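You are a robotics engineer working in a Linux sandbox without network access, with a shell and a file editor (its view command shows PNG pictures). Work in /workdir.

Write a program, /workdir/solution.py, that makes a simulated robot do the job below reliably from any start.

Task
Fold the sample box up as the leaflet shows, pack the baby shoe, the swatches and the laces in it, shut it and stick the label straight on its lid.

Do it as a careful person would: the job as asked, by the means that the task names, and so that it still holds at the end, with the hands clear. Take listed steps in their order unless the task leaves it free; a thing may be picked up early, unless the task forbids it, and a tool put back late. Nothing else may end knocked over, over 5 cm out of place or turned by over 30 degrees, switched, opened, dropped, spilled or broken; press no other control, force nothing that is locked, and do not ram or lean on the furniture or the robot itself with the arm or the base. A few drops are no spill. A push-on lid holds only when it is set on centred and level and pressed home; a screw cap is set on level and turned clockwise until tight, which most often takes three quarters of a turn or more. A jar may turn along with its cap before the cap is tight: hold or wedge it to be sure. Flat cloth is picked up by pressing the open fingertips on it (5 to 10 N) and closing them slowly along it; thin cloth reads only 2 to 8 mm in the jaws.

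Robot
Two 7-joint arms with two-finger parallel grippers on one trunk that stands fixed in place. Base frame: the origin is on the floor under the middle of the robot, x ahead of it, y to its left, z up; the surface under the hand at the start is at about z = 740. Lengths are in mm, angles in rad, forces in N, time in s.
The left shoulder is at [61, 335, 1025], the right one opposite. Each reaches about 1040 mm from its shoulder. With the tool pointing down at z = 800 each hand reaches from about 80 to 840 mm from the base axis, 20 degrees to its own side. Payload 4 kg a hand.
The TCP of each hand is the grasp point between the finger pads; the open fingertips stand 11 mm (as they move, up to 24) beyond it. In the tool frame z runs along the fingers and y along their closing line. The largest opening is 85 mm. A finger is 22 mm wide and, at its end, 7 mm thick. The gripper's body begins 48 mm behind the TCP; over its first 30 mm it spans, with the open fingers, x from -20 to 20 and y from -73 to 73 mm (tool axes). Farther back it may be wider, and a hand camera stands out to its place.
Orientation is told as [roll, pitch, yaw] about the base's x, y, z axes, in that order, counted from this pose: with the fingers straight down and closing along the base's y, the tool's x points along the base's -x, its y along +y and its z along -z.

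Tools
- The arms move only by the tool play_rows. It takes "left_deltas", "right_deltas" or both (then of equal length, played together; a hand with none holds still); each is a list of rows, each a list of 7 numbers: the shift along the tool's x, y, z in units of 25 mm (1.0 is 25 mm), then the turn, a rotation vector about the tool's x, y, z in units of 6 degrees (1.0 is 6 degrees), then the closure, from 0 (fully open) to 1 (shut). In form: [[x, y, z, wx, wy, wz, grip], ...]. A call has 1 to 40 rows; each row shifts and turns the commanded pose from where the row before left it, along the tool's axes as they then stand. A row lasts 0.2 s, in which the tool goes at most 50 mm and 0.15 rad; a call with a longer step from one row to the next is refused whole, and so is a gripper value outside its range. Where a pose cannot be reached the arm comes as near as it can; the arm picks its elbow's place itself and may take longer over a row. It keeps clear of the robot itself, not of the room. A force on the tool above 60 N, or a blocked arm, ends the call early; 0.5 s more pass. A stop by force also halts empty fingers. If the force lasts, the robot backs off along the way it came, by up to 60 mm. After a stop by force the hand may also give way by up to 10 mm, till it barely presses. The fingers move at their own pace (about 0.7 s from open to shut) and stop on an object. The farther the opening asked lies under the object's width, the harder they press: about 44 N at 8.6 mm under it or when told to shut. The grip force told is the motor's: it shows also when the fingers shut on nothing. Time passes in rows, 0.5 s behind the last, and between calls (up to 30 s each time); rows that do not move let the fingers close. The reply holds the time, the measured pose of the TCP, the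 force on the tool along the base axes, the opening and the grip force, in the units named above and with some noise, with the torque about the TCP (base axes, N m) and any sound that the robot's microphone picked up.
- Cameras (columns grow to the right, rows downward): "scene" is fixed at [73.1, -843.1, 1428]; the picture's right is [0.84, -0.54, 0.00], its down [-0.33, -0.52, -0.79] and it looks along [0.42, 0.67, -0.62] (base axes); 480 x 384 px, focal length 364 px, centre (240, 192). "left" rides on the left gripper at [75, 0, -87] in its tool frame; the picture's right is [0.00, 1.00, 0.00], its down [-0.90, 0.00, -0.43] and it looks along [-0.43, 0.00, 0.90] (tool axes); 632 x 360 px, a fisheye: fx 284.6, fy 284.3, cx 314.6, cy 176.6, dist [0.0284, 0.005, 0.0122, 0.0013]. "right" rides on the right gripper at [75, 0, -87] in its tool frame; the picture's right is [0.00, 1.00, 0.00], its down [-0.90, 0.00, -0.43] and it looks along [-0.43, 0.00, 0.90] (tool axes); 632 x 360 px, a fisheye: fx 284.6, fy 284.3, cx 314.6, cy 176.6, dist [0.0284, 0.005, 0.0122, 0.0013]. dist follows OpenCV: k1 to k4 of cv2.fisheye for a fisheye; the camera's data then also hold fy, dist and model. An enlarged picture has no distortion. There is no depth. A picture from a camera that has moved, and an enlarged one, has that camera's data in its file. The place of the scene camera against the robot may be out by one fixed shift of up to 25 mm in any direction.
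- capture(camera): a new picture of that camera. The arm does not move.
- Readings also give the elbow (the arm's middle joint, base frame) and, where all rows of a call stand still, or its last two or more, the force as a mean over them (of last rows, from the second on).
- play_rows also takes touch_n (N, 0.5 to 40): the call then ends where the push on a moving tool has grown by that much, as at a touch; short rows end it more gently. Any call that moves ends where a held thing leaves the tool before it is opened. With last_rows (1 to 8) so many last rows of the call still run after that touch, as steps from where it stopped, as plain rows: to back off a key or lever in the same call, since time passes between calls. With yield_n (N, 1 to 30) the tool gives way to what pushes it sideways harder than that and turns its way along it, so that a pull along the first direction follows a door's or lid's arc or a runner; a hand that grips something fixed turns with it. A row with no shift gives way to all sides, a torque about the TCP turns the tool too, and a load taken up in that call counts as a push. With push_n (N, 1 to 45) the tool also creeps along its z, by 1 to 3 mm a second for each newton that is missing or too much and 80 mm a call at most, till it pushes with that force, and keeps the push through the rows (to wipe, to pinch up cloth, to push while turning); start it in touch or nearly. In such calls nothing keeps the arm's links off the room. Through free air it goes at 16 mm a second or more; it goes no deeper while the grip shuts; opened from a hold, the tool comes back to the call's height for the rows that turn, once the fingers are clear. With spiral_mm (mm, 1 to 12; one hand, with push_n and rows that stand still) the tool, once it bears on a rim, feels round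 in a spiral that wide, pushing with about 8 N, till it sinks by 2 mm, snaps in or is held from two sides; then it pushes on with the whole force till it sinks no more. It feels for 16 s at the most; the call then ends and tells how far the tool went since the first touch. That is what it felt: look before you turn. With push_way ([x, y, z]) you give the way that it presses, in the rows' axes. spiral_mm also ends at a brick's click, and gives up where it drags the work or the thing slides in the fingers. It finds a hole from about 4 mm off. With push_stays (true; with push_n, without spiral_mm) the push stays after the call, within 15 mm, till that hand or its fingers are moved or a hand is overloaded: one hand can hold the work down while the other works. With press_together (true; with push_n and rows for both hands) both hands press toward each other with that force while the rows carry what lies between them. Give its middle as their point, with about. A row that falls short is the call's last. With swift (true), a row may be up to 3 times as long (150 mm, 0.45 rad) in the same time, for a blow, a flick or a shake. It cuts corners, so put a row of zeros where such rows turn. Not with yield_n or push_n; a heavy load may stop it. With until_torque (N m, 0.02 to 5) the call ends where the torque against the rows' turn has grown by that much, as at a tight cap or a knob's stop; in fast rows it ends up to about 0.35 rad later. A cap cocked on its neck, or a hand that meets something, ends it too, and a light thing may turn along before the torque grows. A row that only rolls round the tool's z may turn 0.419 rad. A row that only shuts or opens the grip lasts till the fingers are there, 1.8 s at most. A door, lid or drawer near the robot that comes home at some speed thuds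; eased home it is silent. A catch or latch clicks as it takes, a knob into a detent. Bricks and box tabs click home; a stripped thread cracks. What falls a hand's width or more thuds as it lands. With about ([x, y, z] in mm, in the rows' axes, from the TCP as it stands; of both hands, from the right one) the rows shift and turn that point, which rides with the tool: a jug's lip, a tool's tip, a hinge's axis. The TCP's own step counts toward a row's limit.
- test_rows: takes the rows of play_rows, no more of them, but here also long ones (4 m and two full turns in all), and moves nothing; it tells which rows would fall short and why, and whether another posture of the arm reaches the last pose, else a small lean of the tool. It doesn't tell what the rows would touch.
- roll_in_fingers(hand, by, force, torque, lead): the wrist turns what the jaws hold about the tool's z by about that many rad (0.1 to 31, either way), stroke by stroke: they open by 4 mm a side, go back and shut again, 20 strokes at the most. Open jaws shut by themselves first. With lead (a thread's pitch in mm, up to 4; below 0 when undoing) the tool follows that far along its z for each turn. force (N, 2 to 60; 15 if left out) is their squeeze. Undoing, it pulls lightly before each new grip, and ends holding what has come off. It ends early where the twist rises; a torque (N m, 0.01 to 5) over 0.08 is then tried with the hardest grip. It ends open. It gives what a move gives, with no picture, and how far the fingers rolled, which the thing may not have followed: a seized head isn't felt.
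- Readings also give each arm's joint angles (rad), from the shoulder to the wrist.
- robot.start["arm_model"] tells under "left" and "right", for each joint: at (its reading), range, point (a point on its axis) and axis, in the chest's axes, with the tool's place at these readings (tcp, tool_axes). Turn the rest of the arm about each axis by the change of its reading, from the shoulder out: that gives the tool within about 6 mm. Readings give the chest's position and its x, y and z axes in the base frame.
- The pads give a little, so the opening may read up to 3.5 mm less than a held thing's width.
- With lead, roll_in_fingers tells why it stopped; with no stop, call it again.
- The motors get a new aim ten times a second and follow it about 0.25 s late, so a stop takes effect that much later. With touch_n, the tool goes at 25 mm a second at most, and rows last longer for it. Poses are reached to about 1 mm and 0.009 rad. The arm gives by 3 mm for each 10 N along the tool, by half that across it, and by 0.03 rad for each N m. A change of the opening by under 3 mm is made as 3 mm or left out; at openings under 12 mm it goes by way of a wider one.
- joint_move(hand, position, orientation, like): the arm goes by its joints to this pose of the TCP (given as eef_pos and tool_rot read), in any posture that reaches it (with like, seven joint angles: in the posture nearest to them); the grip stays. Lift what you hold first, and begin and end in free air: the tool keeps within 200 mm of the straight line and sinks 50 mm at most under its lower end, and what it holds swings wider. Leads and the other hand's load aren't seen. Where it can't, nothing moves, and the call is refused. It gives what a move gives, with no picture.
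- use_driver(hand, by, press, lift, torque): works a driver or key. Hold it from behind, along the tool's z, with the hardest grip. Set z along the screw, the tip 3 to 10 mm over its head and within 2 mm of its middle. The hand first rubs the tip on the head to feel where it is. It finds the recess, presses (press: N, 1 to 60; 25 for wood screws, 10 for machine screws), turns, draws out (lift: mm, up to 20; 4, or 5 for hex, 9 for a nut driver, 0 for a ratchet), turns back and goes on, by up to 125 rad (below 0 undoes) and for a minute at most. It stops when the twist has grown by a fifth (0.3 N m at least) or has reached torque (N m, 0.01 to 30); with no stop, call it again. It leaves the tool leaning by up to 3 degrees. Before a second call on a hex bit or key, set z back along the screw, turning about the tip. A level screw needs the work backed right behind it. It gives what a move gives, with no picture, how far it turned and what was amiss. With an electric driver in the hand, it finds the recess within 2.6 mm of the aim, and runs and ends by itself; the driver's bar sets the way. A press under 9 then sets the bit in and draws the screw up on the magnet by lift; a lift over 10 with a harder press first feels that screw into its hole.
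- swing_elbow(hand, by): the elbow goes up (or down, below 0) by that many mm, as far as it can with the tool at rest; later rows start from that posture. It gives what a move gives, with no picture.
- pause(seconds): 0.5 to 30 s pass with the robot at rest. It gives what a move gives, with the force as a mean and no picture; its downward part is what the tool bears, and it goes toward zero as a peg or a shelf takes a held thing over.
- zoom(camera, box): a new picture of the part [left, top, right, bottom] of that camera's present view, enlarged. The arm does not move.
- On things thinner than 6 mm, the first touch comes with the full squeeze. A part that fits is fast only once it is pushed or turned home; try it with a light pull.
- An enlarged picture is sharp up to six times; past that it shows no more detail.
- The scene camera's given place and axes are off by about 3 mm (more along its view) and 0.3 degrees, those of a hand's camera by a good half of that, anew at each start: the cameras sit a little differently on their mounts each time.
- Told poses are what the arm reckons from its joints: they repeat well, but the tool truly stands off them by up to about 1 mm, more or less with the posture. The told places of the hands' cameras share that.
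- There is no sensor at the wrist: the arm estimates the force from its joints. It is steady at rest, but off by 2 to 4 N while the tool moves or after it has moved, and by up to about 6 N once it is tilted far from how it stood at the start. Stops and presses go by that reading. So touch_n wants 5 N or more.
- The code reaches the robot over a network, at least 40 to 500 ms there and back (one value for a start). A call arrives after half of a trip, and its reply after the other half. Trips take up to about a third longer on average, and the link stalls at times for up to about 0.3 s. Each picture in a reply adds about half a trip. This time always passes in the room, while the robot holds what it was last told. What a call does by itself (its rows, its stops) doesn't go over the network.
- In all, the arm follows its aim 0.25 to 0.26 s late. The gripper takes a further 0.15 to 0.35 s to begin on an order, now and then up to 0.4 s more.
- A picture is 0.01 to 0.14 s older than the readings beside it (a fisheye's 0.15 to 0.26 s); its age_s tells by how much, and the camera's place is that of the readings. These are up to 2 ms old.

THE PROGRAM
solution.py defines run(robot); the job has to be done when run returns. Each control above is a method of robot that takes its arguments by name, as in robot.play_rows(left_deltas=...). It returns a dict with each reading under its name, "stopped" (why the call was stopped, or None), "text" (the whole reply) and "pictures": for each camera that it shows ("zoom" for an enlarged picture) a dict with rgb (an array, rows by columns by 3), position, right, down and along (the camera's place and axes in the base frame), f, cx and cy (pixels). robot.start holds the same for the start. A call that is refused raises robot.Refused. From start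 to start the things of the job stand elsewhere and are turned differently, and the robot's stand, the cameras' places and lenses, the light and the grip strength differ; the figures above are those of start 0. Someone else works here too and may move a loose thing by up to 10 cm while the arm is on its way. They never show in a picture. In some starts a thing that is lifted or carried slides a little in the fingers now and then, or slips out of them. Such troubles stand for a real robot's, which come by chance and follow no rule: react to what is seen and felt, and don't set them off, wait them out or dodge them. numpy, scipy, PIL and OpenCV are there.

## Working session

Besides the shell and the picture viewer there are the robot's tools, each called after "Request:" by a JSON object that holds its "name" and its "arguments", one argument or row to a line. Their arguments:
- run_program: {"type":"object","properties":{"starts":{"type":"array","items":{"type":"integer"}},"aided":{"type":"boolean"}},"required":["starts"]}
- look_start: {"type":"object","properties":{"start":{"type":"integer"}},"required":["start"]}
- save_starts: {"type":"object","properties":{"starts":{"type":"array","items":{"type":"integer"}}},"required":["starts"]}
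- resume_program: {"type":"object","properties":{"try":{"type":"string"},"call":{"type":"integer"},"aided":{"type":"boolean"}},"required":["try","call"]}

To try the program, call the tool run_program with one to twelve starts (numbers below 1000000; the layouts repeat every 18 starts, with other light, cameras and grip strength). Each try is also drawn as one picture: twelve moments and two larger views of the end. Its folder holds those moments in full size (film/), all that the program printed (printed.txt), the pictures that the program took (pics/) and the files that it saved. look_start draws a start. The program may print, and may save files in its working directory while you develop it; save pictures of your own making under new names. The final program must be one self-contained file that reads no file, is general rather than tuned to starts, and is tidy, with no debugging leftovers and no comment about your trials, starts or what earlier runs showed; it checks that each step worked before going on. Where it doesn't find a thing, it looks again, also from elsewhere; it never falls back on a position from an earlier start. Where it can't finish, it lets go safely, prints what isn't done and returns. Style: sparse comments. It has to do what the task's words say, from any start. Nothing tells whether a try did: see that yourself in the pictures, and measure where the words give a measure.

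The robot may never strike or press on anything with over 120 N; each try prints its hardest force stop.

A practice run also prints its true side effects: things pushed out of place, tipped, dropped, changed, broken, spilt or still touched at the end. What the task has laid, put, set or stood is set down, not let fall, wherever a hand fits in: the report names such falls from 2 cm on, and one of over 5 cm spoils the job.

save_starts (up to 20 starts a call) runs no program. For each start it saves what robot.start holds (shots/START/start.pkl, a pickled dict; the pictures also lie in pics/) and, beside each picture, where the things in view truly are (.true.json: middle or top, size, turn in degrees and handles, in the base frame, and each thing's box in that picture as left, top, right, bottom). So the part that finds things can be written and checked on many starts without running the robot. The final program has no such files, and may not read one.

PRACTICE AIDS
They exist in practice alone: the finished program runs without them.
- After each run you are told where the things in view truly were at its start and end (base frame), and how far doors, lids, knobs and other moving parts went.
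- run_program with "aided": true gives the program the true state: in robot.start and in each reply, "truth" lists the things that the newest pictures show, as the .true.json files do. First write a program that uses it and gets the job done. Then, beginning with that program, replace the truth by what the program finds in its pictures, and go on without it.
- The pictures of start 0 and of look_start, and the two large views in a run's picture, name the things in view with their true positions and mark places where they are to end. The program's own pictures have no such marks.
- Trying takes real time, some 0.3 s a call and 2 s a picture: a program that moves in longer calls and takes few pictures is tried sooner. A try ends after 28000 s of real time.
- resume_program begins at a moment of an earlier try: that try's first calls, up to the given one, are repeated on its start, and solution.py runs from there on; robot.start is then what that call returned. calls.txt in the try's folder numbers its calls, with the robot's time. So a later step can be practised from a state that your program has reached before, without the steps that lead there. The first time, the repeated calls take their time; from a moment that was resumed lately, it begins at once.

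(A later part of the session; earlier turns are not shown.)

```bash
cd /workdir; cat src/c_plan.py; cat src/z_dbg.py
```

```text
# ---------------------------------------------------------------- finding things and choosing places
# Zones round the box (u from, u to, |v| up to) that each thing has to stay out of.
LOW, TALL = [(-66, 66, 238), (-15, 15, 268)], [(-115, 115, 240), (-30, 30, 303)]
FOLDING_ROOM = {'swatches': LOW, 'laces': LOW, 'leaflet': LOW, 'boot': TALL, 'label': TALL,
                'baby shoe': [(-66, 66, 238), (-25, 25, 283), (-112, 112, 190)]}
PACKING_ROOM = {**dict.fromkeys(('swatches', 'laces', 'baby shoe'), [(-130, 200, 160), (20, 170, 210)]),
                **dict.fromkeys(('boot', 'label'), [(-90, 160, 190)]), 'leaflet': [(-66, 130, 170)]}
OUTLOOKS = [(500, 310, 1060, 270), (460, 250, 1080, 90), (620, 270, 1060, 130), (380, 300, 1080, 220)]


def outlook(A, i):
    """Views of the table from the i-th pair of high poses."""
    x, y, z, yaw = OUTLOOKS[i]
    A.travel({h: V(x, h * y, z, h * yaw, 0, 0, 85) for h in NAME}, 290)
    return A.look(L, R)


class Table:
    """The near edge of the table and the places at which the things were last seen."""

    def __init__(self):
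        self.edge, self.things = 0.0, {}

    def within(self, places):
        return (places[..., 0] > self.edge - 10) & (places[..., 0] < self.edge + 600)

    def note(self, views):
        for name in LOOKS:
            F = spot(views, name, allowed=self.within)
            if F is not None:
                self.things[name] = F

    def seek(self, A, name):
        """Looks for a thing from one place after another."""
        for i in range(len(OUTLOOKS)):
            F = spot(outlook(A, i), name, allowed=self.within)
            if F is not None:
                self.things[name] = F
                return F
        raise Trouble('the %s cannot be found' % name)

    def survey(self, A):
        """Finds the flat blank, sets the cameras right by it and notes what lies round it."""
        views = [View(A.robot.start['pictures'][NAME[h]], h) for h in NAME]
        for i in range(len(OUTLOOKS)):
            views += outlook(A, i)
            B = spot_blank(views[-2:])
            if B is None:
                continue
            A.go({L: [B.pose(L, 50, 110, 230, 180, gap=85)], R: [B.pose(R, -20, 150, 230, 90, gap=85)]}, 45, 8.4)
            views += A.look(L, R)
            B = spot_blank(views[-2:])
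            if B is None:
                continue
            alike = [v for v in views if len(edge_marks(v, B, FLAT, 8)[0]) > 110]
            if min(sum(v.hand == h for v in alike) for h in NAME) >= 2:
                break
        if B is None:
            raise Trouble('the flat box cannot be found')
        A.mount = fit_mounts(alike, B) if alike else A.mount
        for v in views:
            v.remount(A.mount[v.hand])
        B = fit_edges(views[-2:], B, FLAT, 5)[0]
        self.edge = table_edge(views, B.o[0] - 40)
        self.things['leaflet'] = Frame(self.edge + 470, -330, 0).tilted(0, 54)
        self.note(views[2:])
        for name in LOOKS:
            if name not in self.things and name != 'boot':
                self.seek(A, name)
        note('survey', len(alike), self.edge, B, *A.mount.values())
        return B

    def best_place(self, room, poses, near=None):
        """The frame for the box that best keeps its zones clear of the things and the hand poses within reach."""
        places = V(*[(x, y, 0) for x in np.arange(max(self.edge + 85, 390), self.edge + 281, 10) for y in range(-150, 151, 10)])
        borders = {name: V(*[F.at(*p, 0) for a, b, _, _ in sides(OUTLINE[name], 0, 0) for p in span(a, b, 12)])
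                   for name, F in self.things.items()}
        cost = (((places[:, :2] - (440, 0)) / (50, 60)) ** 2).sum(1)
        if near is not None:
            cost += np.linalg.norm((places - near.o)[:, :2], axis=1) / 15
        best = (math.inf,)
        for yaw in range(-30, 31, 3):
            clear = np.full(len(places), 30.0)
            for name, points in borders.items():
                u, v, _ = np.moveaxis((points - places[:, None]) @ rz(yaw), -1, 0)
                for a, b, side in room[name]:
                    clear = np.minimum(clear, np.maximum(np.maximum(a - u, u - b), abs(v) - side).min(1))
            arm = np.linalg.norm(V(*[wrist(h, q) for h, q in poses(Frame(0, 0, yaw))])[:, None] + places, axis=-1)
            total = (cost + 0.4 * abs(yaw) + np.interp(clear, (-100, 6, 30), (300, 0, -12))
                     + np.interp(arm.min(0), (100, 262, 285), (400, 10, 0)) + np.interp(arm.max(0), (660, 700, 900), (0, 15, 400)))
            i = total.argmin()
            best = min(best, (total[i], *places[i, :2], yaw, clear[i], arm[:, i].min(), arm[:, i].max()))
        note('place', *best)
        return Frame(*best[1:4])

    def folding_place(self):
        def poses(B):
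            return [(L, lid_grip(B, 88, 0, -50)), (R, front_grip(B, 76))] + [
                (s, q) for s in NAME for q in (astride(B, s, 205, 72, 42, 40), straddle(B, s, 80, 138, 45, 48), ear_pose(B, s, -1, 0))]

        return self.best_place(FOLDING_ROOM, poses)

    def packing_place(self, near):
        psi = label_angle(self.things['label'])

        def poses(B):
            return [(L, laying(label_place(B), psi, *p)) for p in LAYING] + [
                (h, q) for h in NAME for q in (top_grip(B, h, -24, 75), raised(rest_pose(B, h), 50), wing_grip(B, h, 0, 100, 0, 44))] + [
                (L, backed(wing_grip(B, L, 66, -20, 7, 12), 70)), (R, side_view(B))]

        return self.best_place(PACKING_ROOM, poses, near)


SHORT = {'front wall': 'F', 'back wall': 'B', 'lid': 'Lid', 'tuck flap': 'T', 'left front ear': 'LFe', 'left back ear': 'LBe',
         'right front ear': 'RFe', 'right back ear': 'RBe', 'left outer wall': 'LO', 'left wall top': 'LT', 'left inner wall': 'LI',
         'right outer wall': 'RO', 'right wall top': 'RT', 'right inner wall': 'RI', 'left lid wing': 'LW', 'right lid wing': 'RW'}
SEEN, TRUE, PEND, CALLS = {}, {}, [], [0]


def out(s):
    with open('log.txt', 'a') as f:
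        f.write(s + '\n')


def seen(r):
    TRUE.update({t['name']: t for t in r.get('truth', [])})
    return r


def fmt(x):
    if isinstance(x, Frame):
        return '(%.1f,%.1f,%.1f)' % (*x.o[:2], x.yaw)
    if isinstance(x, np.ndarray):
        return str(np.round(x, 1).tolist())
    return '%.2f' % x if isinstance(x, float) else str(x)


def true_of(name):
    t = TRUE.get({'blank': 'sample box', 'boot': 'football boot'}.get(name, name))
    return t and 'T(%d,%d,%d)' % (*t['centre'][:2], wrap(t['yaw'] + (0 if name == 'laces' else 90)))


def note(*a):
    name = a[1] if a[0] == 'spot' else a[0]
    name = 'blank' if name.startswith('shape') else name
    out('   ' + ' '.join(map(fmt, a)) + ' ' + (true_of(name) or ''))


def trace(A):
    seen(A.last)
    for ln in A.last['text'].split('\n'):
        if ln and not ln.startswith(('t:', 'left_', 'right_', 'chest', 'left joints', 'right joints', 'stops so', 'hardest')):
            out(' !! t%.0f %s' % (A.last['t'], ln[:200]))


def log(A, tag='', hands=(), B=None):
    T = {t['name']: t for t in A.last.get('truth', [])}
    s = '%s t%.0f' % (tag, A.last['t'])
    for h in hands:
        p, f = A.pose(h)[:3], A.force(h)
        d = A.aim[h][:3] - p
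        if B is not None:
            p, f, d = B.local(p), f @ B.M, d @ B.M
        s += ' %s[%.1f %.1f %.1f] d[%.0f %.0f %.0f] f[%.0f %.0f %.0f]' % (NAME[h][0], *p, *d, *f)
        if A.width(h) > 1:
            s += ' w%.1f' % A.width(h)
    if 'sample box' in T and B is not None:
        b = T['sample box']
        s += ' box%.0f,%.0f,%.0f/%d' % (*B.local(b['centre'])[:2], wrap(b['yaw'] + 90 - B.yaw), b['tilt'])
    for k, v in SHORT.items():
        if 'sample box ' + k in T:
            a = T['sample box ' + k]['now']
            if abs(a - SEEN.get(k, 0)) > 1.9:
                s += ' %s%.0f' % (v, a)
                SEEN[k] = a
    out(s)
```

```bash
cd /workdir; cat src/d_fold.py
```

```text
# ---------------------------------------------------------------- folding the front and the back wall
class Crease:
    """Fingertip poses in the plane across a crease; e points from the crease out along the flat flap."""

    def __init__(self, B, s, at, e, yaw):
        self.B, self.s, self.at, self.e, self.yaw = B, s, V(*at), V(*e), yaw
        self.out = B.M @ V(e[0], s * e[1], 0)

    def tip(self, x, w, gap=0.0):
        return self.B.pose(self.s, *(self.at + self.e * x), w, self.yaw, gap=gap)

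    def corner(self, a, r):
        """The fingertip's corner on the edge of a flap that is r long and raised by a."""
        c, sn = cs(a)
        return self.tip(r * c + 1.4 * sn + 6.5, 1.4 + r * sn - 1.4 * c)

    def vector(self, a, radial, along):
        c, sn = cs(a)
        return self.out * (radial * c - along * sn) + V(0, 0, radial * sn + along * c)


def peel(A, C, length, squeeze, lift, end):
    """Pushes on a flap's edge from the table and takes it up along its arc by friction."""
    h = C.s
    for extra in range(3):
        down = pushing(h, C.corner(0, length + 7 + 3 * extra), (0, 0, -4 - 2 * extra))
        A.move(h, raised(down, 9), down, down, pushing(h, C.corner(0, length), C.vector(0, -squeeze(0), -3 - extra)), speed=6)
        off = (A.pose(h) - C.corner(0, length))[:3]
        log(A, 'push %.1f' % (off @ C.out), [h, -h], C.B)
        if off[2] < 1.6:
            break
        A.move(h, raised(A.pose(h), 8))
    length += np.clip(off @ C.out, -6, 4)
    angles = [0, *span(0, 20, 5.1), 20, *span(20, end, 8.5)]
    A.move(h, *(pushing(h, C.corner(a, length), C.vector(a, -squeeze(a), lift * min(1, a / 14) - 0.5)) for a in angles))
    log(A, 'peeled', [h], C.B)


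def front_grip(B, a, gap=0.0, r=43.0, out=0.0):
    """The right hand's pinch on the front wall, raised by a."""
    c, s = cs(a)
    return B.grip(R, V(-64 - r * c - out * s, 50, 1.4 + r * s - out * c), V(-c, 0, s), (0, -1, 0), gap, 90)


def lid_grip(B, a, gap=0.0, bend=0.0):
    """The left hand's pinch on the lid from its side, with the back wall raised by a."""
    wall, e, v = V(cs(a)[0], 0, cs(a)[1]), V(cs(a + bend)[0], 0, cs(a + bend)[1]), V(0, 1, 0)
    c, s = cs(80)
    return B.grip(L, V(64, 62, 1.4) + 68.3 * wall + 110 * e, c * e + s * v, c * v - s * e, gap, 270)


def raise_front(A, B):
    """Raises the front wall and takes hold of it; gives the blank's frame, or None where the fingers missed."""
    for _ in range(4):
        hold = B.pose(L, 10, -25, CARD + 2.8, 180, 14, 25)
        C = Crease(B, R, (-64, 30), (-1, 0), 90)
        A.travel({L: raised(hold, 50), R: raised(C.corner(0, 74.5), 55)}, 80)
        views = A.look(L, R)
        F = spot_blank(views) if min(len(edge_marks(v, B, FLAT, 6)[0]) for v in views) < 25 else fit_edges(views, B, FLAT, 6)[0]
        note('blank', F, *(len(edge_marks(v, B, FLAT, 6)[0]) for v in views))
        if F is None:
            return None
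        same, B = B.near(F, 8, 3), F
        if same:
            break
    hold = B.pose(L, 10, -25, CARD + 2.8, 180, 14, 25)
    C = Crease(B, R, (-64, 30), (-1, 0), 90)
    A.travel({L: raised(hold, 6), R: raised(C.corner(0, 74.5), 6)}, 0)
    A.press(L, hold, 26, 6 * C.out)
    a = next((a for a in range(64, 86, 2) if reach(R, front_grip(B, a)) > 275), 86)
    for _ in range(3):
        peel(A, C, 67.5, lambda a: 13 - a / 14, 3.5, 82)
        A.pause(2)
        catch = front_grip(B, a, 80, 33, max(0, 68 * cs(a - 36)[1] - 34))
        A.move(R, C.tip(45, 80), backed(catch, 55), catch, speed=25)
        A.move(R, front_grip(B, a, 44, 38), speed=10, wait=1)
        caught = A.shut(R, front_grip(B, a))
        log(A, 'pinched %d' % a, [R], B)
        if caught:
            break
        A.move(R, backed(A.aim[R], 40), C.tip(81, 60), raised(C.corner(0, 74.5), 6))
    A.move(L, backed(hold, 60), aside(L, 220))
    return B if caught else None


def raise_back(A, B, D):
    """Lifts the blank by its front wall, creases both walls in the air and lands it at D; False where it was lost."""
    E = Frame(445, 0, 0)
    air = E.tilted(305, -16)
    a = 90 - np.hypot(*A.aim[R][4:6])
    A.go({R: [front_grip(B.tilted(150, 0), a), front_grip(B.toward(E, 0.7).tilted(240, 0), a - 12), front_grip(air, 25)],
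          L: [backed(lid_grip(air, 0, 85), 100)]}, 35)
    air = E.tilted(305, -21)
    for a in (-2, -14, 10, -2):
        if not A.holds(R):
            return False
        A.move(L, backed(lid_grip(air, a, 85), 90), lid_grip(air, a, 85), speed=30)
        A.move(L, lid_grip(air, a), speed=10, wait=3)
        log(A, 'lid', [R, L], E)
        if A.holds(L):
            break
        A.open(L, 85)
        A.move(L, backed(A.aim[L], 90))

    # Share of the way to D, lift, pitch, front wall, back wall, lid; then the rows to get there and the rest in seconds.
    now = (0, 305, -21, 20, a, 0)
    for *then, rows, rest in ((0, 130, 25, 143, 25, 0, 16, 10), (1, 70, 0, 90, 75, 0, 10, 0), (1, 0, 0, 80, 105, 0, 7, 0),
                              (1, 0, 0, 76, 138, -40, 8, 2), (1, 0, 0, 100, 90, -42, 8, 0), (1, 0, 0, 90, 88, -20, 3, 0)):
        if not (A.holds(L) and A.holds(R)):
            return False
        path = [(E.toward(D, t).tilted(lift, pitch), *angles) for t, lift, pitch, *angles in np.linspace(now, then, rows + 1)[1:]]
        A.go({R: [front_grip(F, f) for F, f, _, _ in path], L: [lid_grip(F, b, 0, lid) for F, _, b, lid in path]}, 35, abreast=True)
        log(A, 'carried', [R, L], D)
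        if rest:
            A.pause(rest)
        now = then
    A.bear(L, 15)
    A.open(R, 30)
    A.move(R, backed(A.aim[R], 60))
    return A.holds(L)


# ---------------------------------------------------------------- folding the sides
def find_box(A, h, B, shape, v=25.0):
    """Looks down on the box from its front, and again from other places till its shape shows."""
    for du, dv, dw in ((0, 0, 0), (-25, 30, 40), (-40, 90, 90)):
        q = B.pose(h, -30 + du, v + dv, 175 + dw, gap=60)
        A.travel({h: q}, 140)
        view, = A.look(h)
        F = spot_shape(view, B, shape)
        if F is not None and B.near(F, 25, 8):
            log(A, 'box', [], F)
            return F, view
        B = F or B
    if F is None:
        raise Trouble('the box does not look as it should')
    return F, view


def ear_pose(B, s, end, a):
    """The fingertip behind the front (-1) or the back (1) ear, turned in by a."""
    c, sn = cs(a)
    off = 1.4 + 11 * abs(c) + 6 * max(sn, 0)
    return B.pose(s, end * (66 - 46 * sn + off * c), 90 + 46 * c + off * sn, np.interp(a, (0, 150), (24, 14)),
                  0, -2 - 12 * end * min(a / 90, 1), 25)


def fold_ear(A, B, s, end):
    """Sweeps an ear right round, so that it springs back no farther than square."""
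    behind = B.pose(s, 90 * end - 3, 139, 26, 8, -8 * end, 25)
    A.move(s, backed(behind, 65), behind, *(ear_pose(B, s, end, a) for a in span(-10, 172, 20)), speed=30, wait=10)
    log(A, 'ear', [s], B)
    A.move(s, ear_pose(B, s, end, 130), ear_pose(B, s, end, 90), B.pose(s, end * 5, 120, 30, 0, -4 * end, 25),
           B.pose(s, 0, 160, 90, 0, 0, 25))


def erect_front(A, B):
    way = [B.pose(R, u, 55, w, 0, 0, 10) for u, w in ((-60, 110), (-110, 95), (-105, 45), (-74, 45), (-86, 45))]
    A.move(R, *way[:4], speed=30, wait=3)
    A.move(R, way[4], speed=5)
    A.move(R, way[1])


def hem_grip(B, s, outer, inner, gap=0.0):
    """The pinch on the inner wall, with the outer and the inner wall at these angles to the table."""
    hem = V(93.3, 1.4) + 68 * cs(outer) + 6.8 * cs(0.85 * outer + 0.15 * inner)
    return B.pose(s, 0, *(hem + 43 * cs(inner)), 0, 0, 90 - inner, gap)


def lift_side(A, B, s):
    """Creases the inner and the outer wall of a side and leaves them half raised."""
    C = Crease(B, s, (0, 168.1), (0, 1), 0)
    for _ in range(3):
        A.move(s, C.tip(73, 70), raised(C.corner(0, 73), 8))
        peel(A, C, 66, lambda a: 11 - a / 20, 2.5, 92)
        A.move(s, C.tip(45, 80), backed(hem_grip(B, s, 0, 64, 72), 45), hem_grip(B, s, 0, 64, 72), speed=25)
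        caught = A.shut(s, hem_grip(B, s, 0, 64))
        log(A, 'hem', [s], B)
        if caught:
            A.move(s, *(hem_grip(B, s, a, 64 + a / 2) for a in span(0, 76, 15)), speed=20)
            A.move(s, hem_grip(B, s, 45, 82), hem_grip(B, s, 45, 82, 40), backed(hem_grip(B, s, 45, 82, 40), 45), speed=20)
            log(A, 'let go', [s], B)
            return
        A.move(s, backed(A.aim[s], 45))
    raise Trouble('the %s side does not come up' % NAME[s])


def astride(B, s, v, w, lean, gap):
    """Jaws across the side wall, leaning outward by `lean`, and toward the robot to keep the hand off the lid."""
    (c, sn), up, front = cs(np.interp(lean, (0, 48), (20, 6))), V(0, *cs(90 - lean)), V(-1, 0, 0)
    return B.grip(s, V(28, v, w) + (11 * sn - 0.8) * up, c * up + sn * front, c * front - sn * up, gap, 0)


def straddle(B, s, outer, inner, d, lean, gap=None):
    """The inner fingertip on the inner wall, d from the hem, and the outer one against the outer wall."""
    c, sn = cs(lean)
    tip = V(93.3, 1.4) + 68 * cs(outer) + 6.8 * cs(outer + 10) + d * cs(inner) + 1.4 * cs(inner - 90)
    if gap is None:
        n = cs(outer - 90)
        gap = (2 - (tip - (93.3, 1.4)) @ n) / (V(c, -sn) @ n)
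    return astride(B, s, *(tip + gap / 2 * V(c, -sn)), lean, gap)


def roll_side(A, B, s):
    """Rolls the inner wall over the ears and presses its tabs into their slots."""
    P = lambda *poses: [straddle(B, s, *p) for p in poses]
    A.move(s, astride(B, s, 215, 130, 25, 40), astride(B, s, 205, 72, 42, 40))
    A.move(s, *P((40, 82, 34, 45, 40), (58, 104, 34, 45, 45), (74, 122, 38, 48, 55), (80, 138, 45, 48, 62)), speed=15)
    log(A, 'astride', [s], B)
    A.move(s, *P((83, 152, 45, 45), (84, 166, 44, 40), (84, 180, 42, 32), (85, 200, 41, 22), (86, 220, 40, 12)), speed=6, spin=4)
    log(A, 'level', [s], B)
    A.move(s, *P((88, 240, 40, 4), (90, 255, 42, 0)), speed=5, spin=4)
    log(A, 'down', [s], B)
    A.clicks = 0
    if A.force(s)[2] < 24:
        A.move(s, astride(B, s, 87.5, 15, 0, 15), speed=5)
        for _ in range(3):
            A.move(s, astride(B, s, 88, 3, 0, 15), speed=3)
            A.bear(s, 30)
            A.move(s, shifted(A.aim[s], 2 * s * B.M[:, 1], 0), wait=2)
            A.bear(s, 42)
            log(A, 'pressed', [s], B)
            A.open(s, 14)
            log(A, 'loose', [s], B)
            if A.clicks >= 2:
                break
    A.move(s, astride(B, s, 90, 40, 0, 14), speed=10)
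    A.open(s, 30)
    A.move(s, astride(B, s, 90, 100, 0, 30))


def fold_side(A, B, s):
    """Folds the ears and the double wall of one side while the other hand holds the box down."""
    B, _ = find_box(A, s, B, FLAP[s], 165)
    for end in (-1, 1):
        fold_ear(A, B, s, end)
    if s == R:
        erect_front(A, B)
        A.move(L, raised(lid_grip(B, 93, 0, -10), -8), speed=15)
        A.bear(L, 18)
        log(A, 'held', [L], B)
    B, _ = find_box(A, s, B, FLAP[s], 185)
    lift_side(A, B, s)
    for _ in range(3):
        roll_side(A, B, s)
        A.travel({s: B.pose(s, -20, 110, 175, gap=60)}, 110)
        view, = A.look(s)
        outside = share(view, 'card', B, [(u, s * v, 45) for u in range(-40, 21, 10) for v in (108, 114, 120)])
        log(A, 'outside %.2f clicks %d' % (outside, A.clicks), [], B)
        if outside < 0.3:
            return B
    raise Trouble('the %s side does not lock' % NAME[s])


def hold_wall(A, B):
    """The right hand takes the finished right wall and holds the box down by it."""
    A.move(R, B.pose(R, -10, 90, 100, gap=34))
    A.move(R, B.pose(R, -10, 90, 48, gap=34), speed=20)
    if not A.shut(R, A.aim[R]):
        raise Trouble('the right wall is not between the fingers')
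    A.bear(R, 20)
    log(A, 'wall held', [R, L], B)


def lean_lid(A, B):
    """The left hand bends the lid back, out of the hands' way, and lets go of it."""
    A.settle(L) if abs(A.force(L)[2]) < 6 else A.bear(L, 0)
    A.move(L, *(lid_grip(B, 88, 0, b) for b in (-20, -35, -50)), speed=20, wait=8)
    A.move(L, lid_grip(B, 88, 0, -25), lid_grip(B, 88, 50, -25), backed(lid_grip(B, 88, 50, -25), 100))
    A.move(L, B.pose(L, 20, 220, 200, 150, 0, 30, 60))


def fold_box(A, table):
    for _ in range(3):
        B = table.survey(A)
        D = table.folding_place()
        B = raise_front(A, B)
        if B is not None and raise_back(A, B, D):
            break
        let_go(A)
    else:
        raise Trouble('the front and the back wall do not come up')
    B = fold_side(A, D, R)
    hold_wall(A, B)
    lean_lid(A, B)
    F = fold_side(A, B, L)
    W = table.packing_place(F)
    A.move(L, lane(F, L, 0, 60))
    A.bear(R, 2)
    A.move(R, raised(W.pose(R, *(F.local(A.aim[R][:3]) * (1, -1, 1))), 0), speed=20, spin=4)
    A.open(R, 34)
    A.move(R, raised(A.aim[R], 70))
    return W
```

```bash
cd /workdir; cat src/e_pack.py; cat src/f_label.py
```

```text
# ---------------------------------------------------------------- packing
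# For each thing: the hand, its place along the thing, height, opening, usual yaw, and the widths of a good grip.
PICKS = {'baby shoe': (R, -18, 18, 70, 180, (22, 54)), 'swatches': (R, 0, 3, 85, 70, (60, 72)), 'laces': (L, 0, 3, 85, 70, (68, 81))}


def lane(B, h, yaw, gap):
    return B.pose(h, -20, 250, 140, yaw, gap=gap)


def clearance(q, solids):
    """The least room between a hand, on its way in to q, and solids (frame, outline, height)."""
    half = q[6] / 2
    body = [(a * x, b * y, -s) for a in (-1, 1) for b in (-1, 0, 1)
            for s, x, y in ((0, 11, half + 7), (20, 11, half + 15), (51, 15, half + 32), (90, 20, 75), (140, 32, 32), (220, 32, 32))]
    body += [(x, y, -s) for x in (-58, 58, 92) for y in (-20, 20) for s in (96, 139)]
    points = q[:3] + np.concatenate([V(*body) - (0, 0, d) for d in (0, 25, 50, 75)]) @ tool_axes(q).T
    room = []
    for F, outline, height in solids:
        p = F.local(points)
        room.append(np.maximum(np.maximum(outline.min(0) - p[:, :2], p[:, :2] - outline.max(0)).max(1), p[:, 2] - height).min())
    return min(room)


def pick_pose(F, name, solids, usual):
    """The grip on a thing that best keeps the hand off the solids, and how far it leans toward its camera."""
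    h, along, w, gap, _, _ = PICKS[name]
    shoe, options = name == 'baby shoe', []
    for flip in (0, 180):
        yaw = h * 140 + wrap(F.yaw + flip + (0 if shoe else 90) - h * 140)
        for a in (0, -12, 12, -24, 24, -36):
            for b in (0, -10, 10, -20, 20) if shoe else (0,):
                q = V(*F.at(along, 0, w + 11 * abs(cs(a)[1])), yaw, *(rz(yaw) @ V(-a, b, 0))[:2], gap)
                room, arm = clearance(q, solids), min(reach(h, backed(q, d)) for d in (0, 75))
                cost = (np.interp(room, (-40, 5, 15), (300, 12, 0)) + np.interp(arm, (150, 255, 280, 680, 800), (300, 10, 0, 0, 300))
                        + 0.3 * abs(a) + 0.7 * abs(b) + 0.04 * abs(yaw - usual) + 3 * max(0, abs(h * yaw - 140) - 165))
                options.append((cost, room, arm, a, b, q))
    cost, room, arm, a, b, q = min(options, key=lambda o: o[0])
    note('grip', room, arm, a, b, q[3])
    return q, a


def pick(A, table, B, name):
    """Takes a thing from the table and lifts it; gives its frame, the pose of the grip and its lean, or None."""
    h, _, _, _, usual, (narrowest, widest) = PICKS[name]
    solids = [(F, OUTLINE[k], HEIGHT[k]) for k, F in table.things.items() if k != name]
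    solids += [(B, rect(-66, 66, -95, 95), 72), (B, rect(60, 160, -145, 145), 230)]
    F = table.things[name]
    q, lean = pick_pose(F, name, solids, h * usual)
    for _ in range(5):
        A.travel({h: backed(q, 85)}, 140)
        G = spot(A.look(h), name, F, table.within) or table.seek(A, name)
        same, F = F.near(G, 12, 12, 180), G
        table.things[name] = F
        q, lean = pick_pose(F, name, solids, A.aim[h][3])
        if same:
            break
    A.move(h, backed(q, 75), backed(q, 45), speed=20)
    A.move(h, q, speed=12, touch_n=14)
    if A.pose(h)[2] < q[2] + 5 and A.shut(h, q) and narrowest < A.width(h) < widest:
        log(A, 'gripped', [h])
        A.move(h, backed(A.aim[h], 75), at_least(backed(A.aim[h], 75), 140), speed=25)
        return F, q, lean
    log(A, 'missed', [h])
    A.open(h, q[6])
    A.move(h, backed(A.aim[h], 85), speed=25)
    return None


def stow(A, B, name, toe, lean):
    """Sets the held thing down in the tray and slides it to its place; False where it met the rim or was lost."""
    h, tilt = PICKS[name][0], abs(cs(lean)[1])
    yaw, v, w, u0, u1, lu, lv = {'baby shoe': (270, 18 * toe, 23 + 11 * tilt, 21, 21, -14, lean),
                                 'swatches': (0, 3, 3 + 30 * tilt, -28, -8, 0, 0),
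                                 'laces': (0, 0, 4 + 18 * tilt, -46, -40, 6, 0)}[name]
    P = lambda u, d, gap=0.0: B.pose(h, u + d * cs(lu)[1], v, CARD + w + d, yaw, lu, lv, gap)
    if not (A.holds(h) and A.move(h, lane(B, h, yaw, 0), P(u0, 120), P(u0, 85))):
        return False
    A.move(h, P(u0, 12), speed=15, touch_n=14)
    if not A.holds(h) or A.pose(h)[2] > P(u0, 28)[2]:
        log(A, 'rim', [h], B)
        A.move(h, P(u0, 120), speed=20)
        return False
    gap = min(85, A.width(h) + 9)
    A.move(h, P(u0, 2), P(u1, 2), P(u1, 0), speed=6)
    log(A, 'slid', [h], B)
    A.open(h, gap)
    A.move(h, P(u1, 120, gap), speed=20)
    return True


def rest_pose(B, h):
    return B.pose(h, -10, 81, 75.8, 0, 0, 45)


def steady(A, B, h):
    """Rests a hand on the top of its side wall."""
    A.travel({h: raised(rest_pose(B, h), 8)}, 130)
    A.press(h, rest_pose(B, h), 10)


def pack(A, table, B, name):
    h, areas = PICKS[name][0], []
    colour, w, least = {'baby shoe': ('red', 25, 1000), 'swatches': ('pale', 20, 300), 'laces': ('blue', 15, 250)}[name]
    for _ in range(6):
        A.travel({-h: lane(B, -h, 0, 60)}, 140)
        B, view = find_box(A, h, B, TRAY)
        areas.append(9 * 38 * 53 * share(view, colour, B, [(u, v, w) for u in range(-51, 61, 3) for v in range(-78, 79, 3)]))
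        log(A, 'in tray %s %d' % (name, areas[-1]), [], B)
        if areas[-1] > areas[0] + least:
            table.things.pop(name)
            return B
        A.move(h, lane(B, h, 60, 60))
        held = pick(A, table, B, name)
        if held is None:
            continue
        F, q, lean = held
        steady(A, B, -h)
        if not stow(A, B, name, np.sign(cs(q[3]) @ cs(F.yaw)), lean) and A.holds(h):
            A.travel({h: at_least(shifted(q, gap=0), 60)}, 140)
            let_go(A, h)
    raise Trouble('the %s cannot be got into the box' % name)


# ---------------------------------------------------------------- shutting
HINGE = V(64, 0, 69.7)


def lid_axes(bend):
    """Along the lid from its hinge, and out of its inner face; the lid stands upright at 0."""
    c, s = cs(bend)
    return V(-s, 0, c), V(-c, 0, -s)


def top_grip(B, h, bend, gap, v=-40.0):
    """Jaws across the tuck flap, on the other hand's half."""
    u, _, w = HINGE + 140 * lid_axes(bend)[0]
    return B.pose(h, u, v, w, 270, 0, 24, gap)


def wing_grip(B, s, bend, out, ahead, gap):
    """Jaws across the lid from its side; `out` and `ahead` place the front fingertip from the wing's crease."""
    (e, n), v = lid_axes(bend), V(0, 1, 0)
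    c, sn = cs(68)
    return B.grip(s, HINGE + (82 + out) * v + 92 * e + (ahead - gap / 2) * n, c * e + sn * v, c * v - sn * e, gap, 270)


def fold_wing(A, B, s, rest):
    """One hand holds the lid upright while the hand s folds its wing flat on it and keeps hold of both."""
    ahead = B.M @ V(12, 0, 0)
    A.go({-s: [B.pose(-s, -20, 150, 300, 200, 0, 24, 75), shifted(top_grip(B, -s, rest, 75, 115), ahead)],
          s: [B.pose(s, -20, 220, 200, 200, 0, 40, 44), wing_grip(B, s, 0, 100, 0, 44)]})
    for lean in (rest, rest + 22, rest - 22):
        A.move(-s, shifted(top_grip(B, -s, lean, 75), ahead), speed=25)
        if A.shut(-s, top_grip(B, -s, lean, 0)):
            break
        A.open(-s, 75)
        A.move(-s, shifted(top_grip(B, -s, lean, 75, 115), ahead))
    else:
        raise Trouble('the lid cannot be got hold of')
    A.move(-s, *(raised(top_grip(B, -s, a, 0), -3) for a in span(lean, 0, 10)), speed=15)
    A.bear(-s, 12)
    log(A, 'upright', [-s], B)
    for _ in range(3):
        A.move(s, wing_grip(B, s, 0, 85, -26, 44), wing_grip(B, s, 0, 36, -24, 44), speed=25)
        A.move(s, *(wing_grip(B, s, 0, *p, 44) for p in ((36, 0), (28, 18), (14, 29), (0, 33), (-13, 30), (-23, 23))), speed=12)
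        A.move(s, wing_grip(B, s, 0, -22, 12, 22), wing_grip(B, s, 0, -20, 1, 0), speed=6, wait=6)
        log(A, 'wing flat', [s, -s], B)
        if 4.3 < A.width(s) < 12:
            A.open(-s, 30)
            A.move(-s, raised(top_grip(B, -s, 0, 30, -10), 65), speed=25)
            return
        A.move(s, wing_grip(B, s, 0, -20, 22, 44), wait=2)
        A.move(s, wing_grip(B, s, 0, 85, 22, 44), speed=15)
    raise Trouble('the %s wing does not fold' % NAME[s])


def tuck_pose(B, bend, fold, deeper):
    """The right fingertip on the outside of the tuck flap."""
    e, (d, inward) = lid_axes(bend)[0], lid_axes(bend + fold)
    lean = -np.interp(bend + fold, (100, 170, 200), (0, 14, 30))
    off = 1.4 + 10 * abs(inward @ lid_axes(90 - lean)[0]) - deeper
    return B.pose(R, *(HINGE + (0, -35, 0) + 123.7 * e + 34 * d - off * inward), 180, lean, 8)


def on_lid(B, bend, above=0.0):
    return B.pose(R, *(HINGE + 100 * lid_axes(bend)[0] + (0, 0, 1.6 + 10 * abs(cs(bend)[0]) + above)), 180, 0, 8)


def tuck_in(A, B):
    """The left hand lowers the lid while the right steers the tuck flap inside the front wall and then takes over."""
    hold = lambda a, gap=0: raised(wing_grip(B, L, a, -20, 1 + gap / 2, gap), -3)
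    F, bends = B.moved(5, 0), np.linspace(28, 66, 8)
    A.go({L: [hold(a) for a in (0, 14, 28)], R: [raised(tuck_pose(B, 28, 0, -15), 70)]}, 30)
    A.move(R, tuck_pose(B, 28, 0, -12))
    for folded, fold in ((0, 106), (106, 118), (118, 130)):
        A.move(R, *(tuck_pose(F, 28, f, f / 25) for f in span(folded, fold, 14)), speed=12)
        log(A, 'tuck', [L, R], B)
        ways = {L: [hold(a) for a in bends], R: [tuck_pose(F, a, fold, 5) for a in bends]}
        A.go(ways, 8, abreast=True)
        log(A, 'lid 66', [L, R], B)
        if A.pose(L)[2] < A.aim[L][2] + 4:
            break
        A.go({h: way[::-1] for h, way in ways.items()}, 12, abreast=True)
    else:
        raise Trouble('the tuck flap does not go in')
    off = tuck_pose(F, 66, 105, -18)
    A.move(R, off, raised(off, 55), on_lid(F, 66, 25), on_lid(F, 66), speed=20)
    A.move(L, hold(66, 12), wait=2)
    A.move(L, backed(A.aim[L], 70), speed=12)
    return F


def side_view(B):
    return B.pose(R, -20, 170, 110, 270, 15, 45, 85)


def shut_box(A, B):
    fold_wing(A, B, R, -24)
    A.move(L, B.pose(L, 64, 220, 250, 270, 0, 40, 44))
    A.move(R, wing_grip(B, R, 0, -20, 22, 44), wait=2)
    A.move(R, wing_grip(B, R, 0, 70, 22, 44), speed=15)
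    A.move(R, B.pose(R, -20, 200, 200, 120, 0, 30, 60))
    B, _ = find_box(A, R, B, TRAY)
    fold_wing(A, B, L, -12)
    B = tuck_in(A, B)
    A.move(R, on_lid(B, 75), on_lid(B, 83), speed=6)
    for deep in (4, 8, 11):
        A.move(R, on_lid(B, 90, -deep), speed=6, wait=4)
        log(A, 'shut', [R], B)
        A.move(R, on_lid(B, 90, 25), speed=5)
        A.go({R: [on_lid(B, 90, 100)], L: [aside(L, 240, 18)]})
        B, _ = find_box(A, R, B, SHUT)
        A.travel({R: side_view(B)}, 160)
        ajar = share(A.look(R)[0], 'card', B, [(u, 82, w) for u in range(-55, -19, 5) for w in (78, 81, 84)])
        log(A, 'ajar %.2f' % ajar, [], B)
        if ajar < 0.3:
            return B
        A.travel({R: on_lid(B, 90, 60)}, 200)
    raise Trouble('the lid does not stay shut')


# ---------------------------------------------------------------- the label
# How far past its place the hand holds the label, how high over the lid, and how steeply.
LAYING = [(12, 110, 0), (12, 72, 21), (9, 50, 21), (6, 36, 21), (3.5, 26, 21)]


def label_place(B):
    return B.moved(2, -20)


def label_grip(G, psi, du, dv, w, slope=0.0, roll=0.0, gap=0.0):
    """Jaws across the label's near left corner, coming in from `psi` degrees left of straight ahead."""
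    M = turn((roll, slope, 0), 1)
    c, s = cs(psi)
    return G.grip(L, V(du - 31 - 11 * s, 38 + dv, w), M @ V(-c, s, 0), M @ V(s, c, 0), gap, 220)


def laying(S, psi, past, w, slope):
    return label_grip(S, psi, past, -past, LID + w, slope, slope)


def label_angle(G):
    return next((psi for psi in range(80, 25, -5) if reach(L, label_grip(G, psi, 0, 0, 75)) < 660), 25)


def fetch_label(A, table, B):
    """Peels the label off its feeder by the corner that overhangs; gives the angle of the grip."""
    G = table.things['label']
    for _ in range(4):
        A.travel({L: G.pose(L, -40, 0, 150, 180, gap=60)}, 170)
        views = A.look(L)
        F = spot(views, 'label', G, table.within) or table.seek(A, 'label')
        same, G = G.near(F, 25, 10), F
        if same:
            break
    table.things['label'] = G = fit_edges(views, G, ON_FEEDER, 5)[0]
    psi = label_angle(G)
    P = lambda d=0.0, gap=0.0: label_grip(G, psi, 0, 0, 75.2 + d, gap=gap)
    peeled = lambda d: label_grip(G, psi, 0, -d * d / 100, 75.2 + d, 0, math.degrees(math.asin(d / 45)))
    A.move(L, backed(P(90, 18), 50), backed(P(0, 18), 50))
    A.settle(L)
    A.move(L, P(0, 18), speed=15)
    A.shut(L, P())
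    log(A, 'pinch %d' % psi, [L], G)
    slack = A.force(L)[2]
    A.move(L, *map(peeled, (4, 8, 12, 16)), speed=1.5, wait=2)
    log(A, 'peeled', [L], G)
    if slack - A.force(L)[2] > 4:
        A.move(L, *map(peeled, (20, 25, 30)), speed=1.5, wait=2)
    A.move(L, P(40), P(110), speed=10)
    log(A, 'up', [L], G)
    return psi


def watch_pose(B):
    return B.pose(R, 0, 110, 160, 90, 10, 25, 60)


def lay_label(A, B, psi):
    """Lays the label's far part on the lid and steers it to its place; False where the hand holds none."""
    S = T = label_place(B)
    for p, speed in zip(LAYING, (30, 20, 6, 6, 6)):
        A.move(L, laying(T, psi, *p), speed=speed)
    for _ in range(4):
        view, = A.look(R)
        F = spot_shape(view, S, LAID, 45, 0.25)
        log(A, 'laid', [L], S)
        if F is None or S.near(F, 3, 1.2):
            break
        T = Frame(*(S.o + rz(S.yaw - F.yaw) @ (T.o - F.o))[:2], T.yaw + S.yaw - F.yaw)
        A.move(L, *(laying(T, psi, *p) for p in LAYING[1:]), speed=8)
    return share(view, 'card', S, [(u, v, LID) for u in range(-30, 31, 5) for v in range(-35, 21, 5)]) < 0.5


def stick_label(A, table, B):
    for _ in range(3):
        A.travel({R: watch_pose(B)}, 160)
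        psi = fetch_label(A, table, B)
        if lay_label(A, B, psi):
            break
        A.move(L, at_least(A.aim[L], 180))
        let_go(A, L)
    else:
        raise Trouble('the label does not come off its feeder')
    S = label_place(B)
    q = S.pose(R, 12, -12, LID + 2.5, 90, 0, 15)
    A.move(R, raised(q, 30), raised(q, 10))
    A.press(R, q, 15)
    A.move(L, raised(A.aim[L], 3, 10), wait=2)
    A.move(L, backed(A.aim[L], 20), speed=3)
    A.move(L, backed(A.aim[L], 60), at_least(backed(A.aim[L], 80), 190), aside(L, 240, 18))
    A.move(R, raised(q, 30))
    B, view = find_box(A, R, B, SHUT)
    S = spot_shape(view, S, ON_LID, 30) or S
    dabs = [S.pose(R, u, -v, LID, 90, gap=40) for v in (-38, -13, 13, 38) for u in (14, 0, -14)]
    A.move(R, raised(dabs[0], 30))
    A.move(R, *(p for q in dabs for p in (raised(q, 5), *[pushing(R, q, (0, 0, -12))] * 2, raised(q, 5))), speed=10)
    B, view = find_box(A, R, B, SHUT)
    F = spot_shape(view, label_place(B), ON_LID, 30)
    note('label', F, B)
    if F is None or not label_place(B).near(F, 15, 5):
        raise Trouble('the label is not straight in its place')


# ---------------------------------------------------------------- the job
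def let_go(A, *hands):
    """Sets down what the hands hold, opens them and lifts them."""
    hands = hands or tuple(NAME)
    for h in hands:
        A.settle(h)
    holding = [h for h in hands if A.holds(h)]
    if holding:
        depth = min(A.aim[h][2] for h in holding) - TABLE - 4
        A.go({h: [raised(A.aim[h], -depth)] for h in holding}, 10, touch_n=8)
    A.go({h: [shifted(A.aim[h], gap=min(85, A.width(h) + 20))] for h in hands}, wait=2)
    A.go({h: [backed(A.aim[h], 50), at_least(backed(A.aim[h], 50), 160)] for h in hands}, 20)


def run(robot):
    A, table = Arms(robot), Table()
    left = ['folding the box', *('packing the ' + name for name in PICKS), 'shutting the box', 'labelling it']
    try:
        B = fold_box(A, table)
        left.pop(0)
        for name in PICKS:
            B = pack(A, table, B, name)
            left.pop(0)
        B = shut_box(A, B)
        left.pop(0)
        stick_label(A, table, B)
        left.pop(0)
        A.go({h: [aside(h, 120, 60)] for h in NAME})
    except (Trouble, robot.Refused) as why:
        print('Stopped: %s. Not done: %s.' % (why, ', '.join(left) or 'nothing'))
        try:
            let_go(A)
        except (Trouble, robot.Refused) as why:
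            print('The hands could not be drawn back: %s.' % why)
```

```bash
cd /workdir; ls runs | tail -20; ls runs/045*start6; cat runs/045*start6/log.txt | cut -c1-230 | tail -50; cat dev/dry.py
```

```text
042_start10
042_start13
042_start2
042_start5
042_start9
043_start1
043_start12
043_start3
043_start5
044_start1
044_start12
044_start3
044_start5
045_start0
045_start2
045_start4
045_start6
045_start7
045_start8
046_start6
calls.txt
film
film.png
log.txt
pics
printed.txt
solution.py
   spot baby shoe 0.68 (461.6,-340.5,168.0) T(458,-342,167)
   grip 9.26 437.73 0 -10 -192.00 
gripped t313 r[479.5 -343.5 759.1] d[-0 -1 -1] f[0 -3 2] w32.8
 !! t320 right hand out of reach, approached as far as the arm can: row 7 (row 7: joint 6, 7 at its end (1 is at the shoulder); short by 11.0 mm and 0.14 rad)
 !! t321 right hand out of reach, approached as far as the arm can: row 1 (row 1: joint 6, 7 at its end (1 is at the shoulder); short by 13.0 mm and 0.035 rad)
rim t321 r[-10.0 -289.4 139.4] d[0 0 0] f[0 -4 1] w32.8 box-2,-0,-0/0
 !! t322 right hand out of reach, approached as far as the arm can: row 1 (row 1: joint 6, 7 at its end (1 is at the shoulder); short by 18.0 mm and 0.035 rad)
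 !! t327 stopped in row 6 (right hand): the force on the tool changed by as much as was asked; the commanded pose now lies on the row's line, as far along as the tool got
   spot shape 0.5 0.86 (469.9,16.6,0.2) T(468,16,0)
box t339 box-2,-1,-0/0
in tray baby shoe 0 t339 box-2,-1,-0/0
   grip 9.26 437.73 0 -10 -192.00 
   spot baby shoe 0.69 (461.4,-341.5,170.0) T(458,-343,169)
   grip 8.91 435.72 0 -10 -190.00 
gripped t352 r[478.7 -344.2 759.8] d[0 -0 -2] f[-1 -2 4] w32.3
 !! t360 right hand out of reach, approached as far as the arm can: row 7 (row 7: joint 6, 7 at its end (1 is at the shoulder); short by 4.0 mm and 0.052 rad)
 !! t360 right hand out of reach, approached as far as the arm can: row 1 (row 1: joint 6, 7 at its end (1 is at the shoulder); short by 13.0 mm and 0.035 rad)
rim t360 r[-10.7 -288.2 140.0] d[0 0 0] f[1 -2 1] w32.3 box-2,-1,-0/0
 !! t361 right hand out of reach, approached as far as the arm can: row 1 (row 1: joint 6, 7 at its end (1 is at the shoulder); short by 18.0 mm and 0.035 rad)
 !! t366 stopped in row 6 (right hand): the force on the tool changed by as much as was asked; the commanded pose now lies on the row's line, as far along as the tool got
   spot shape 0.5 0.86 (469.9,16.8,0.2) T(468,16,0)
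box t379 box-2,-1,-0/0
in tray baby shoe 0 t379 box-2,-1,-0/0
   grip 8.91 435.72 0 -10 -190.00 
   spot baby shoe 0.68 (461.2,-342.5,172.0) T(458,-344,172)
   grip 8.62 433.68 0 -10 -188.00 
gripped t392 r[479.9 -345.5 758.7] d[-1 0 -1] f[1 -2 1] w33.3
 !! t399 right hand out of reach, approached as far as the arm can: row 8 (row 8: joint 6, 7 at its end (1 is at the shoulder); short by 9.0 mm and 0.122 rad)
 !! t400 right hand out of reach, approached as far as the arm can: row 1 (row 1: joint 6, 7 at its end (1 is at the shoulder); short by 13.0 mm and 0.035 rad)
rim t400 r[-10.5 -287.2 139.0] d[0 0 0] f[2 -2 1] w32.8 box-3,-1,-0/0
 !! t401 right hand out of reach, approached as far as the arm can: row 1 (row 1: joint 6, 7 at its end (1 is at the shoulder); short by 18.0 mm and 0.035 rad)
 !! t406 stopped in row 6 (right hand): the force on the tool changed by as much as was asked; the commanded pose now lies on the row's line, as far along as the tool got
   spot shape 0.5 0.85 (469.5,16.8,0.3) T(467,16,0)
box t418 box-2,-1,-0/0
in tray baby shoe 0 t418 box-2,-1,-0/0
   grip 8.62 433.68 0 -10 -188.00 
   spot baby shoe 0.67 (459.2,-342.1,172.0) T(456,-344,173)
   grip 9.03 431.78 0 -10 -188.00 
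gripped t432 r[476.9 -344.5 758.3] d[0 -0 -0] f[0 -1 1] w33.3
 !! t434 stopped in row 5 (right hand): the held thing left the tool; the commanded pose is now the measured one
   spot shape 0.5 0.86 (469.5,17.0,0.4) T(467,17,0)
box t447 box-3,-0,-0/0
in tray baby shoe 0 t447 box-3,-0,-0/0
   grip 9.03 431.78 0 -10 -188.00 
   spot baby shoe 0.69 (559.1,-331.2,-180.0) T(558,-335,171)
   grip 9.86 524.00 0 -10 -180.00 
   spot baby shoe 0.74 (560.9,-332.6,170.0) T(558,-335,171)
   grip 9.86 534.85 0 -10 -190.00 
gripped t464 r[579.2 -336.1 758.6] d[-1 0 -1] f[1 -2 -1] w32.3
 !! t465 stopped in row 5 (right hand): the held thing left the tool; the commanded pose is now the measured one
"""Kinematic dry run of solution.py with mocked vision. usage: dry.py start..."""
import sys,importlib.util,inspect,os
sys.path.insert(0,'/workdir/dev')
from fake import *
import p1
from multiprocessing import Pool
H={'baby shoe':44,'swatches':17,'laces':18,'boot':70,'label':75}
BOOT={1:(483,-408),2:(433,-458),3:(433,-408),4:(433,-458),6:(583,-458),7:(433,-508),9:(433,-358),10:(583,-408),11:(483,-508),12:(483,-358),13:(433,-558),15:(483,-458),16:(483,-408)}
def hand(p,M,g):
    tip=p+M[:,2]*np.interp(g,[0,21,42,64,85],[23.8,23.5,21.6,17.6,10.8]); P=[]
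    for s,x,y in ((0,11,g/2+6.5),(15,11,g/2+13),(33,13,g/2+20),(51,15,g/2+32),(70,18,(g/2+32+62+g*.15)/2),(90,20,62+g*.15),(130,32,32),(200,32,32),(270,32,32),(333,32,32)):
        P+=[(a*x,b*y,-s) for a in(-1,0,1) for b in(-1,1)]
    P+=[(x,y,-s) for x in(58,92,-58) for y in(-20,20) for s in(96,139)]
    return tip+np.array(P)@M.T
def one(n):
    sp=importlib.util.spec_from_file_location('sol','/workdir/solution.py'); m=importlib.util.module_from_spec(sp); sp.loader.exec_module(m)
    T=p1.scene(n); th={}
    for k in ('baby shoe','swatches','laces','boot','feeder'):
        try: F=p1.tf(T,k); th['label' if k=='feeder' else k]=m.Frame(*F.o[:2],F.yaw)
        except KeyError: th[k]=m.Frame(*BOOT[n],0)
    b=T['sample box']; B0=m.Frame(*b['centre'][:2],wrap(b['yaw']+90))
    msgs={}; gone=set()
    def where():
        fs=[f for f in inspect.stack() if f.filename.endswith('solution.py') and f.function not in('go','move','travel','open','shut','press','<genexpr>','bear')]
        return '%s:%d'%(fs[0].function,fs[0].lineno)
    def say(kind,val,extra=''):
        k=(where(),kind)
        if k not in msgs or val<msgs[k][0]: msgs[k]=(val,extra)
    class F2(Fake):
        def play_rows(s,**kw):
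            hs=[h for h in s.K if kw.get(h+'_deltas')]; N=len(kw[hs[0]+'_deltas']); w=where()
            for i in range(N):
                for h in hs:
                    p,M=s.P[h]; r=V(*kw[h+'_deltas'][i])
                    assert np.linalg.norm(r[:3])<=2.0 and np.linalg.norm(r[3:6])*math.radians(6)<=0.15 and 0<=r[6]<=1,r
                    p=p+M@r[:3]*25; M=M@turn(r[3:6],6); s.g[h]=85*(1-r[6]); s.P[h]=(p,M)
                    s.q[h],e,a=s.K[h].ik(p,M,s.q[h],1,15)
                    if e+a*3>3: say(h[0]+' short',-round(e+a*3),str(np.degrees(s.q[h]).astype(int).tolist()))
                    P=hand(p,M,s.g[h])
                    for k,F in th.items():
                        if k in gone or (w.startswith('pick') and k==state['name']): continue
                        o=m.OUTLINE[k]; q=F.local(P)
                        for lo,hi,top in ([(o.min(0),o.max(0),H[k])] if not(k=='label' and w.startswith('fetch')) else [((-14,-60),(96,60),75)]):
                            d=np.maximum(np.maximum(lo-q[:,:2],q[:,:2]-hi).max(1),q[:,2]-top).min()
                            if d<6: say(h[0]+' hits '+k,round(d))
                    if P[18:,2].min()<745: say(h[0]+' table',round(P[18:,2].min()-740))
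                (P,r),(Q,u)=s.body('left'),s.body('right')
                d=np.linalg.norm(P[:,None]-Q[None],axis=-1)-r[:,None]-u[None]
                if d.min()<NEAR: say('near',int(d.min()),str(tuple(map(int,np.unravel_index(d.argmin(),d.shape)))))
            s.t+=N*0.2+0.7; s.n+=1
            return s.reply('heard: click, click')
    state={'name':None}
    m.out=lambda s:None; m.log=lambda *a,**k:None; m.trace=lambda A:None; places=[]
    m.note=lambda *a: places.append(np.round(a[2:]).astype(int).tolist()) if a[0]=='place' else grips.append(np.round(a[1:]).astype(int).tolist()) if a[0]=='grip' else None; grips=[]
    m.Arms.look=lambda A,*h:[m.View.__new__(m.View) for _ in h]
    class VV:
        def __init__(s,*a): s.hand=a[1] if a else 1
        def remount(s,m): pass
    m.View=VV; m.Arms.look=lambda A,*hs:[VV(0,h) for h in hs]
    m.spot_blank=lambda v:B0; m.edge_marks=lambda *a:[range(200)]; m.fit_mounts=lambda *a:{1:0,-1:0}; m.fit_edges=lambda v,F,*a:(F,0)
    m.table_edge=lambda *a:th['boot'].o[0]-205-50*(n in(8,13,4,11) and {8:1}.get(n,0)); m.spot=lambda v,name,*a,**k:th[name]; m.spot_shape=lambda v,F,*a:F
    m.Arms.holds=lambda A,h:A.aim[h][6]==0; m.Arms.bear=lambda *a:None
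    def width(A,h):
        f=inspect.stack()[1].function
        return {'baby shoe':33,'swatches':66,'laces':76}[state['name']] if f in('pick','stow') else 6 if f=='fold_wing' else min(85,A.read(h,'gripper_width'))
    m.Arms.width=width
    def share(v,c,*a): return 0 if c=='card' or state['name'] not in gone else 1
    m.share=share
    pack0,pick0=m.pack,m.pick
    def pack(A,t,B,name): state['name']=name; return pack0(A,t,B,name)
    def pick(A,t,B,name): r=pick0(A,t,B,name); gone.add(name); return r
    m.pack,m.pick=pack,pick
    f=F2(n); f.n=0; m.run(f)
    return '== %d t%.0f calls %d %s psi %d %s\n'%(n,f.t,f.n,places,m.label_angle(th['label']),grips[1::2])+''.join('   %s %s %s %s\n'%(*k,*v) for k,v in msgs.items())
if __name__=='__main__':
    with Pool(2) as p:
        for r in p.imap(one,[int(a) for a in sys.argv[1:]]): print(r,end='',flush=True)
```

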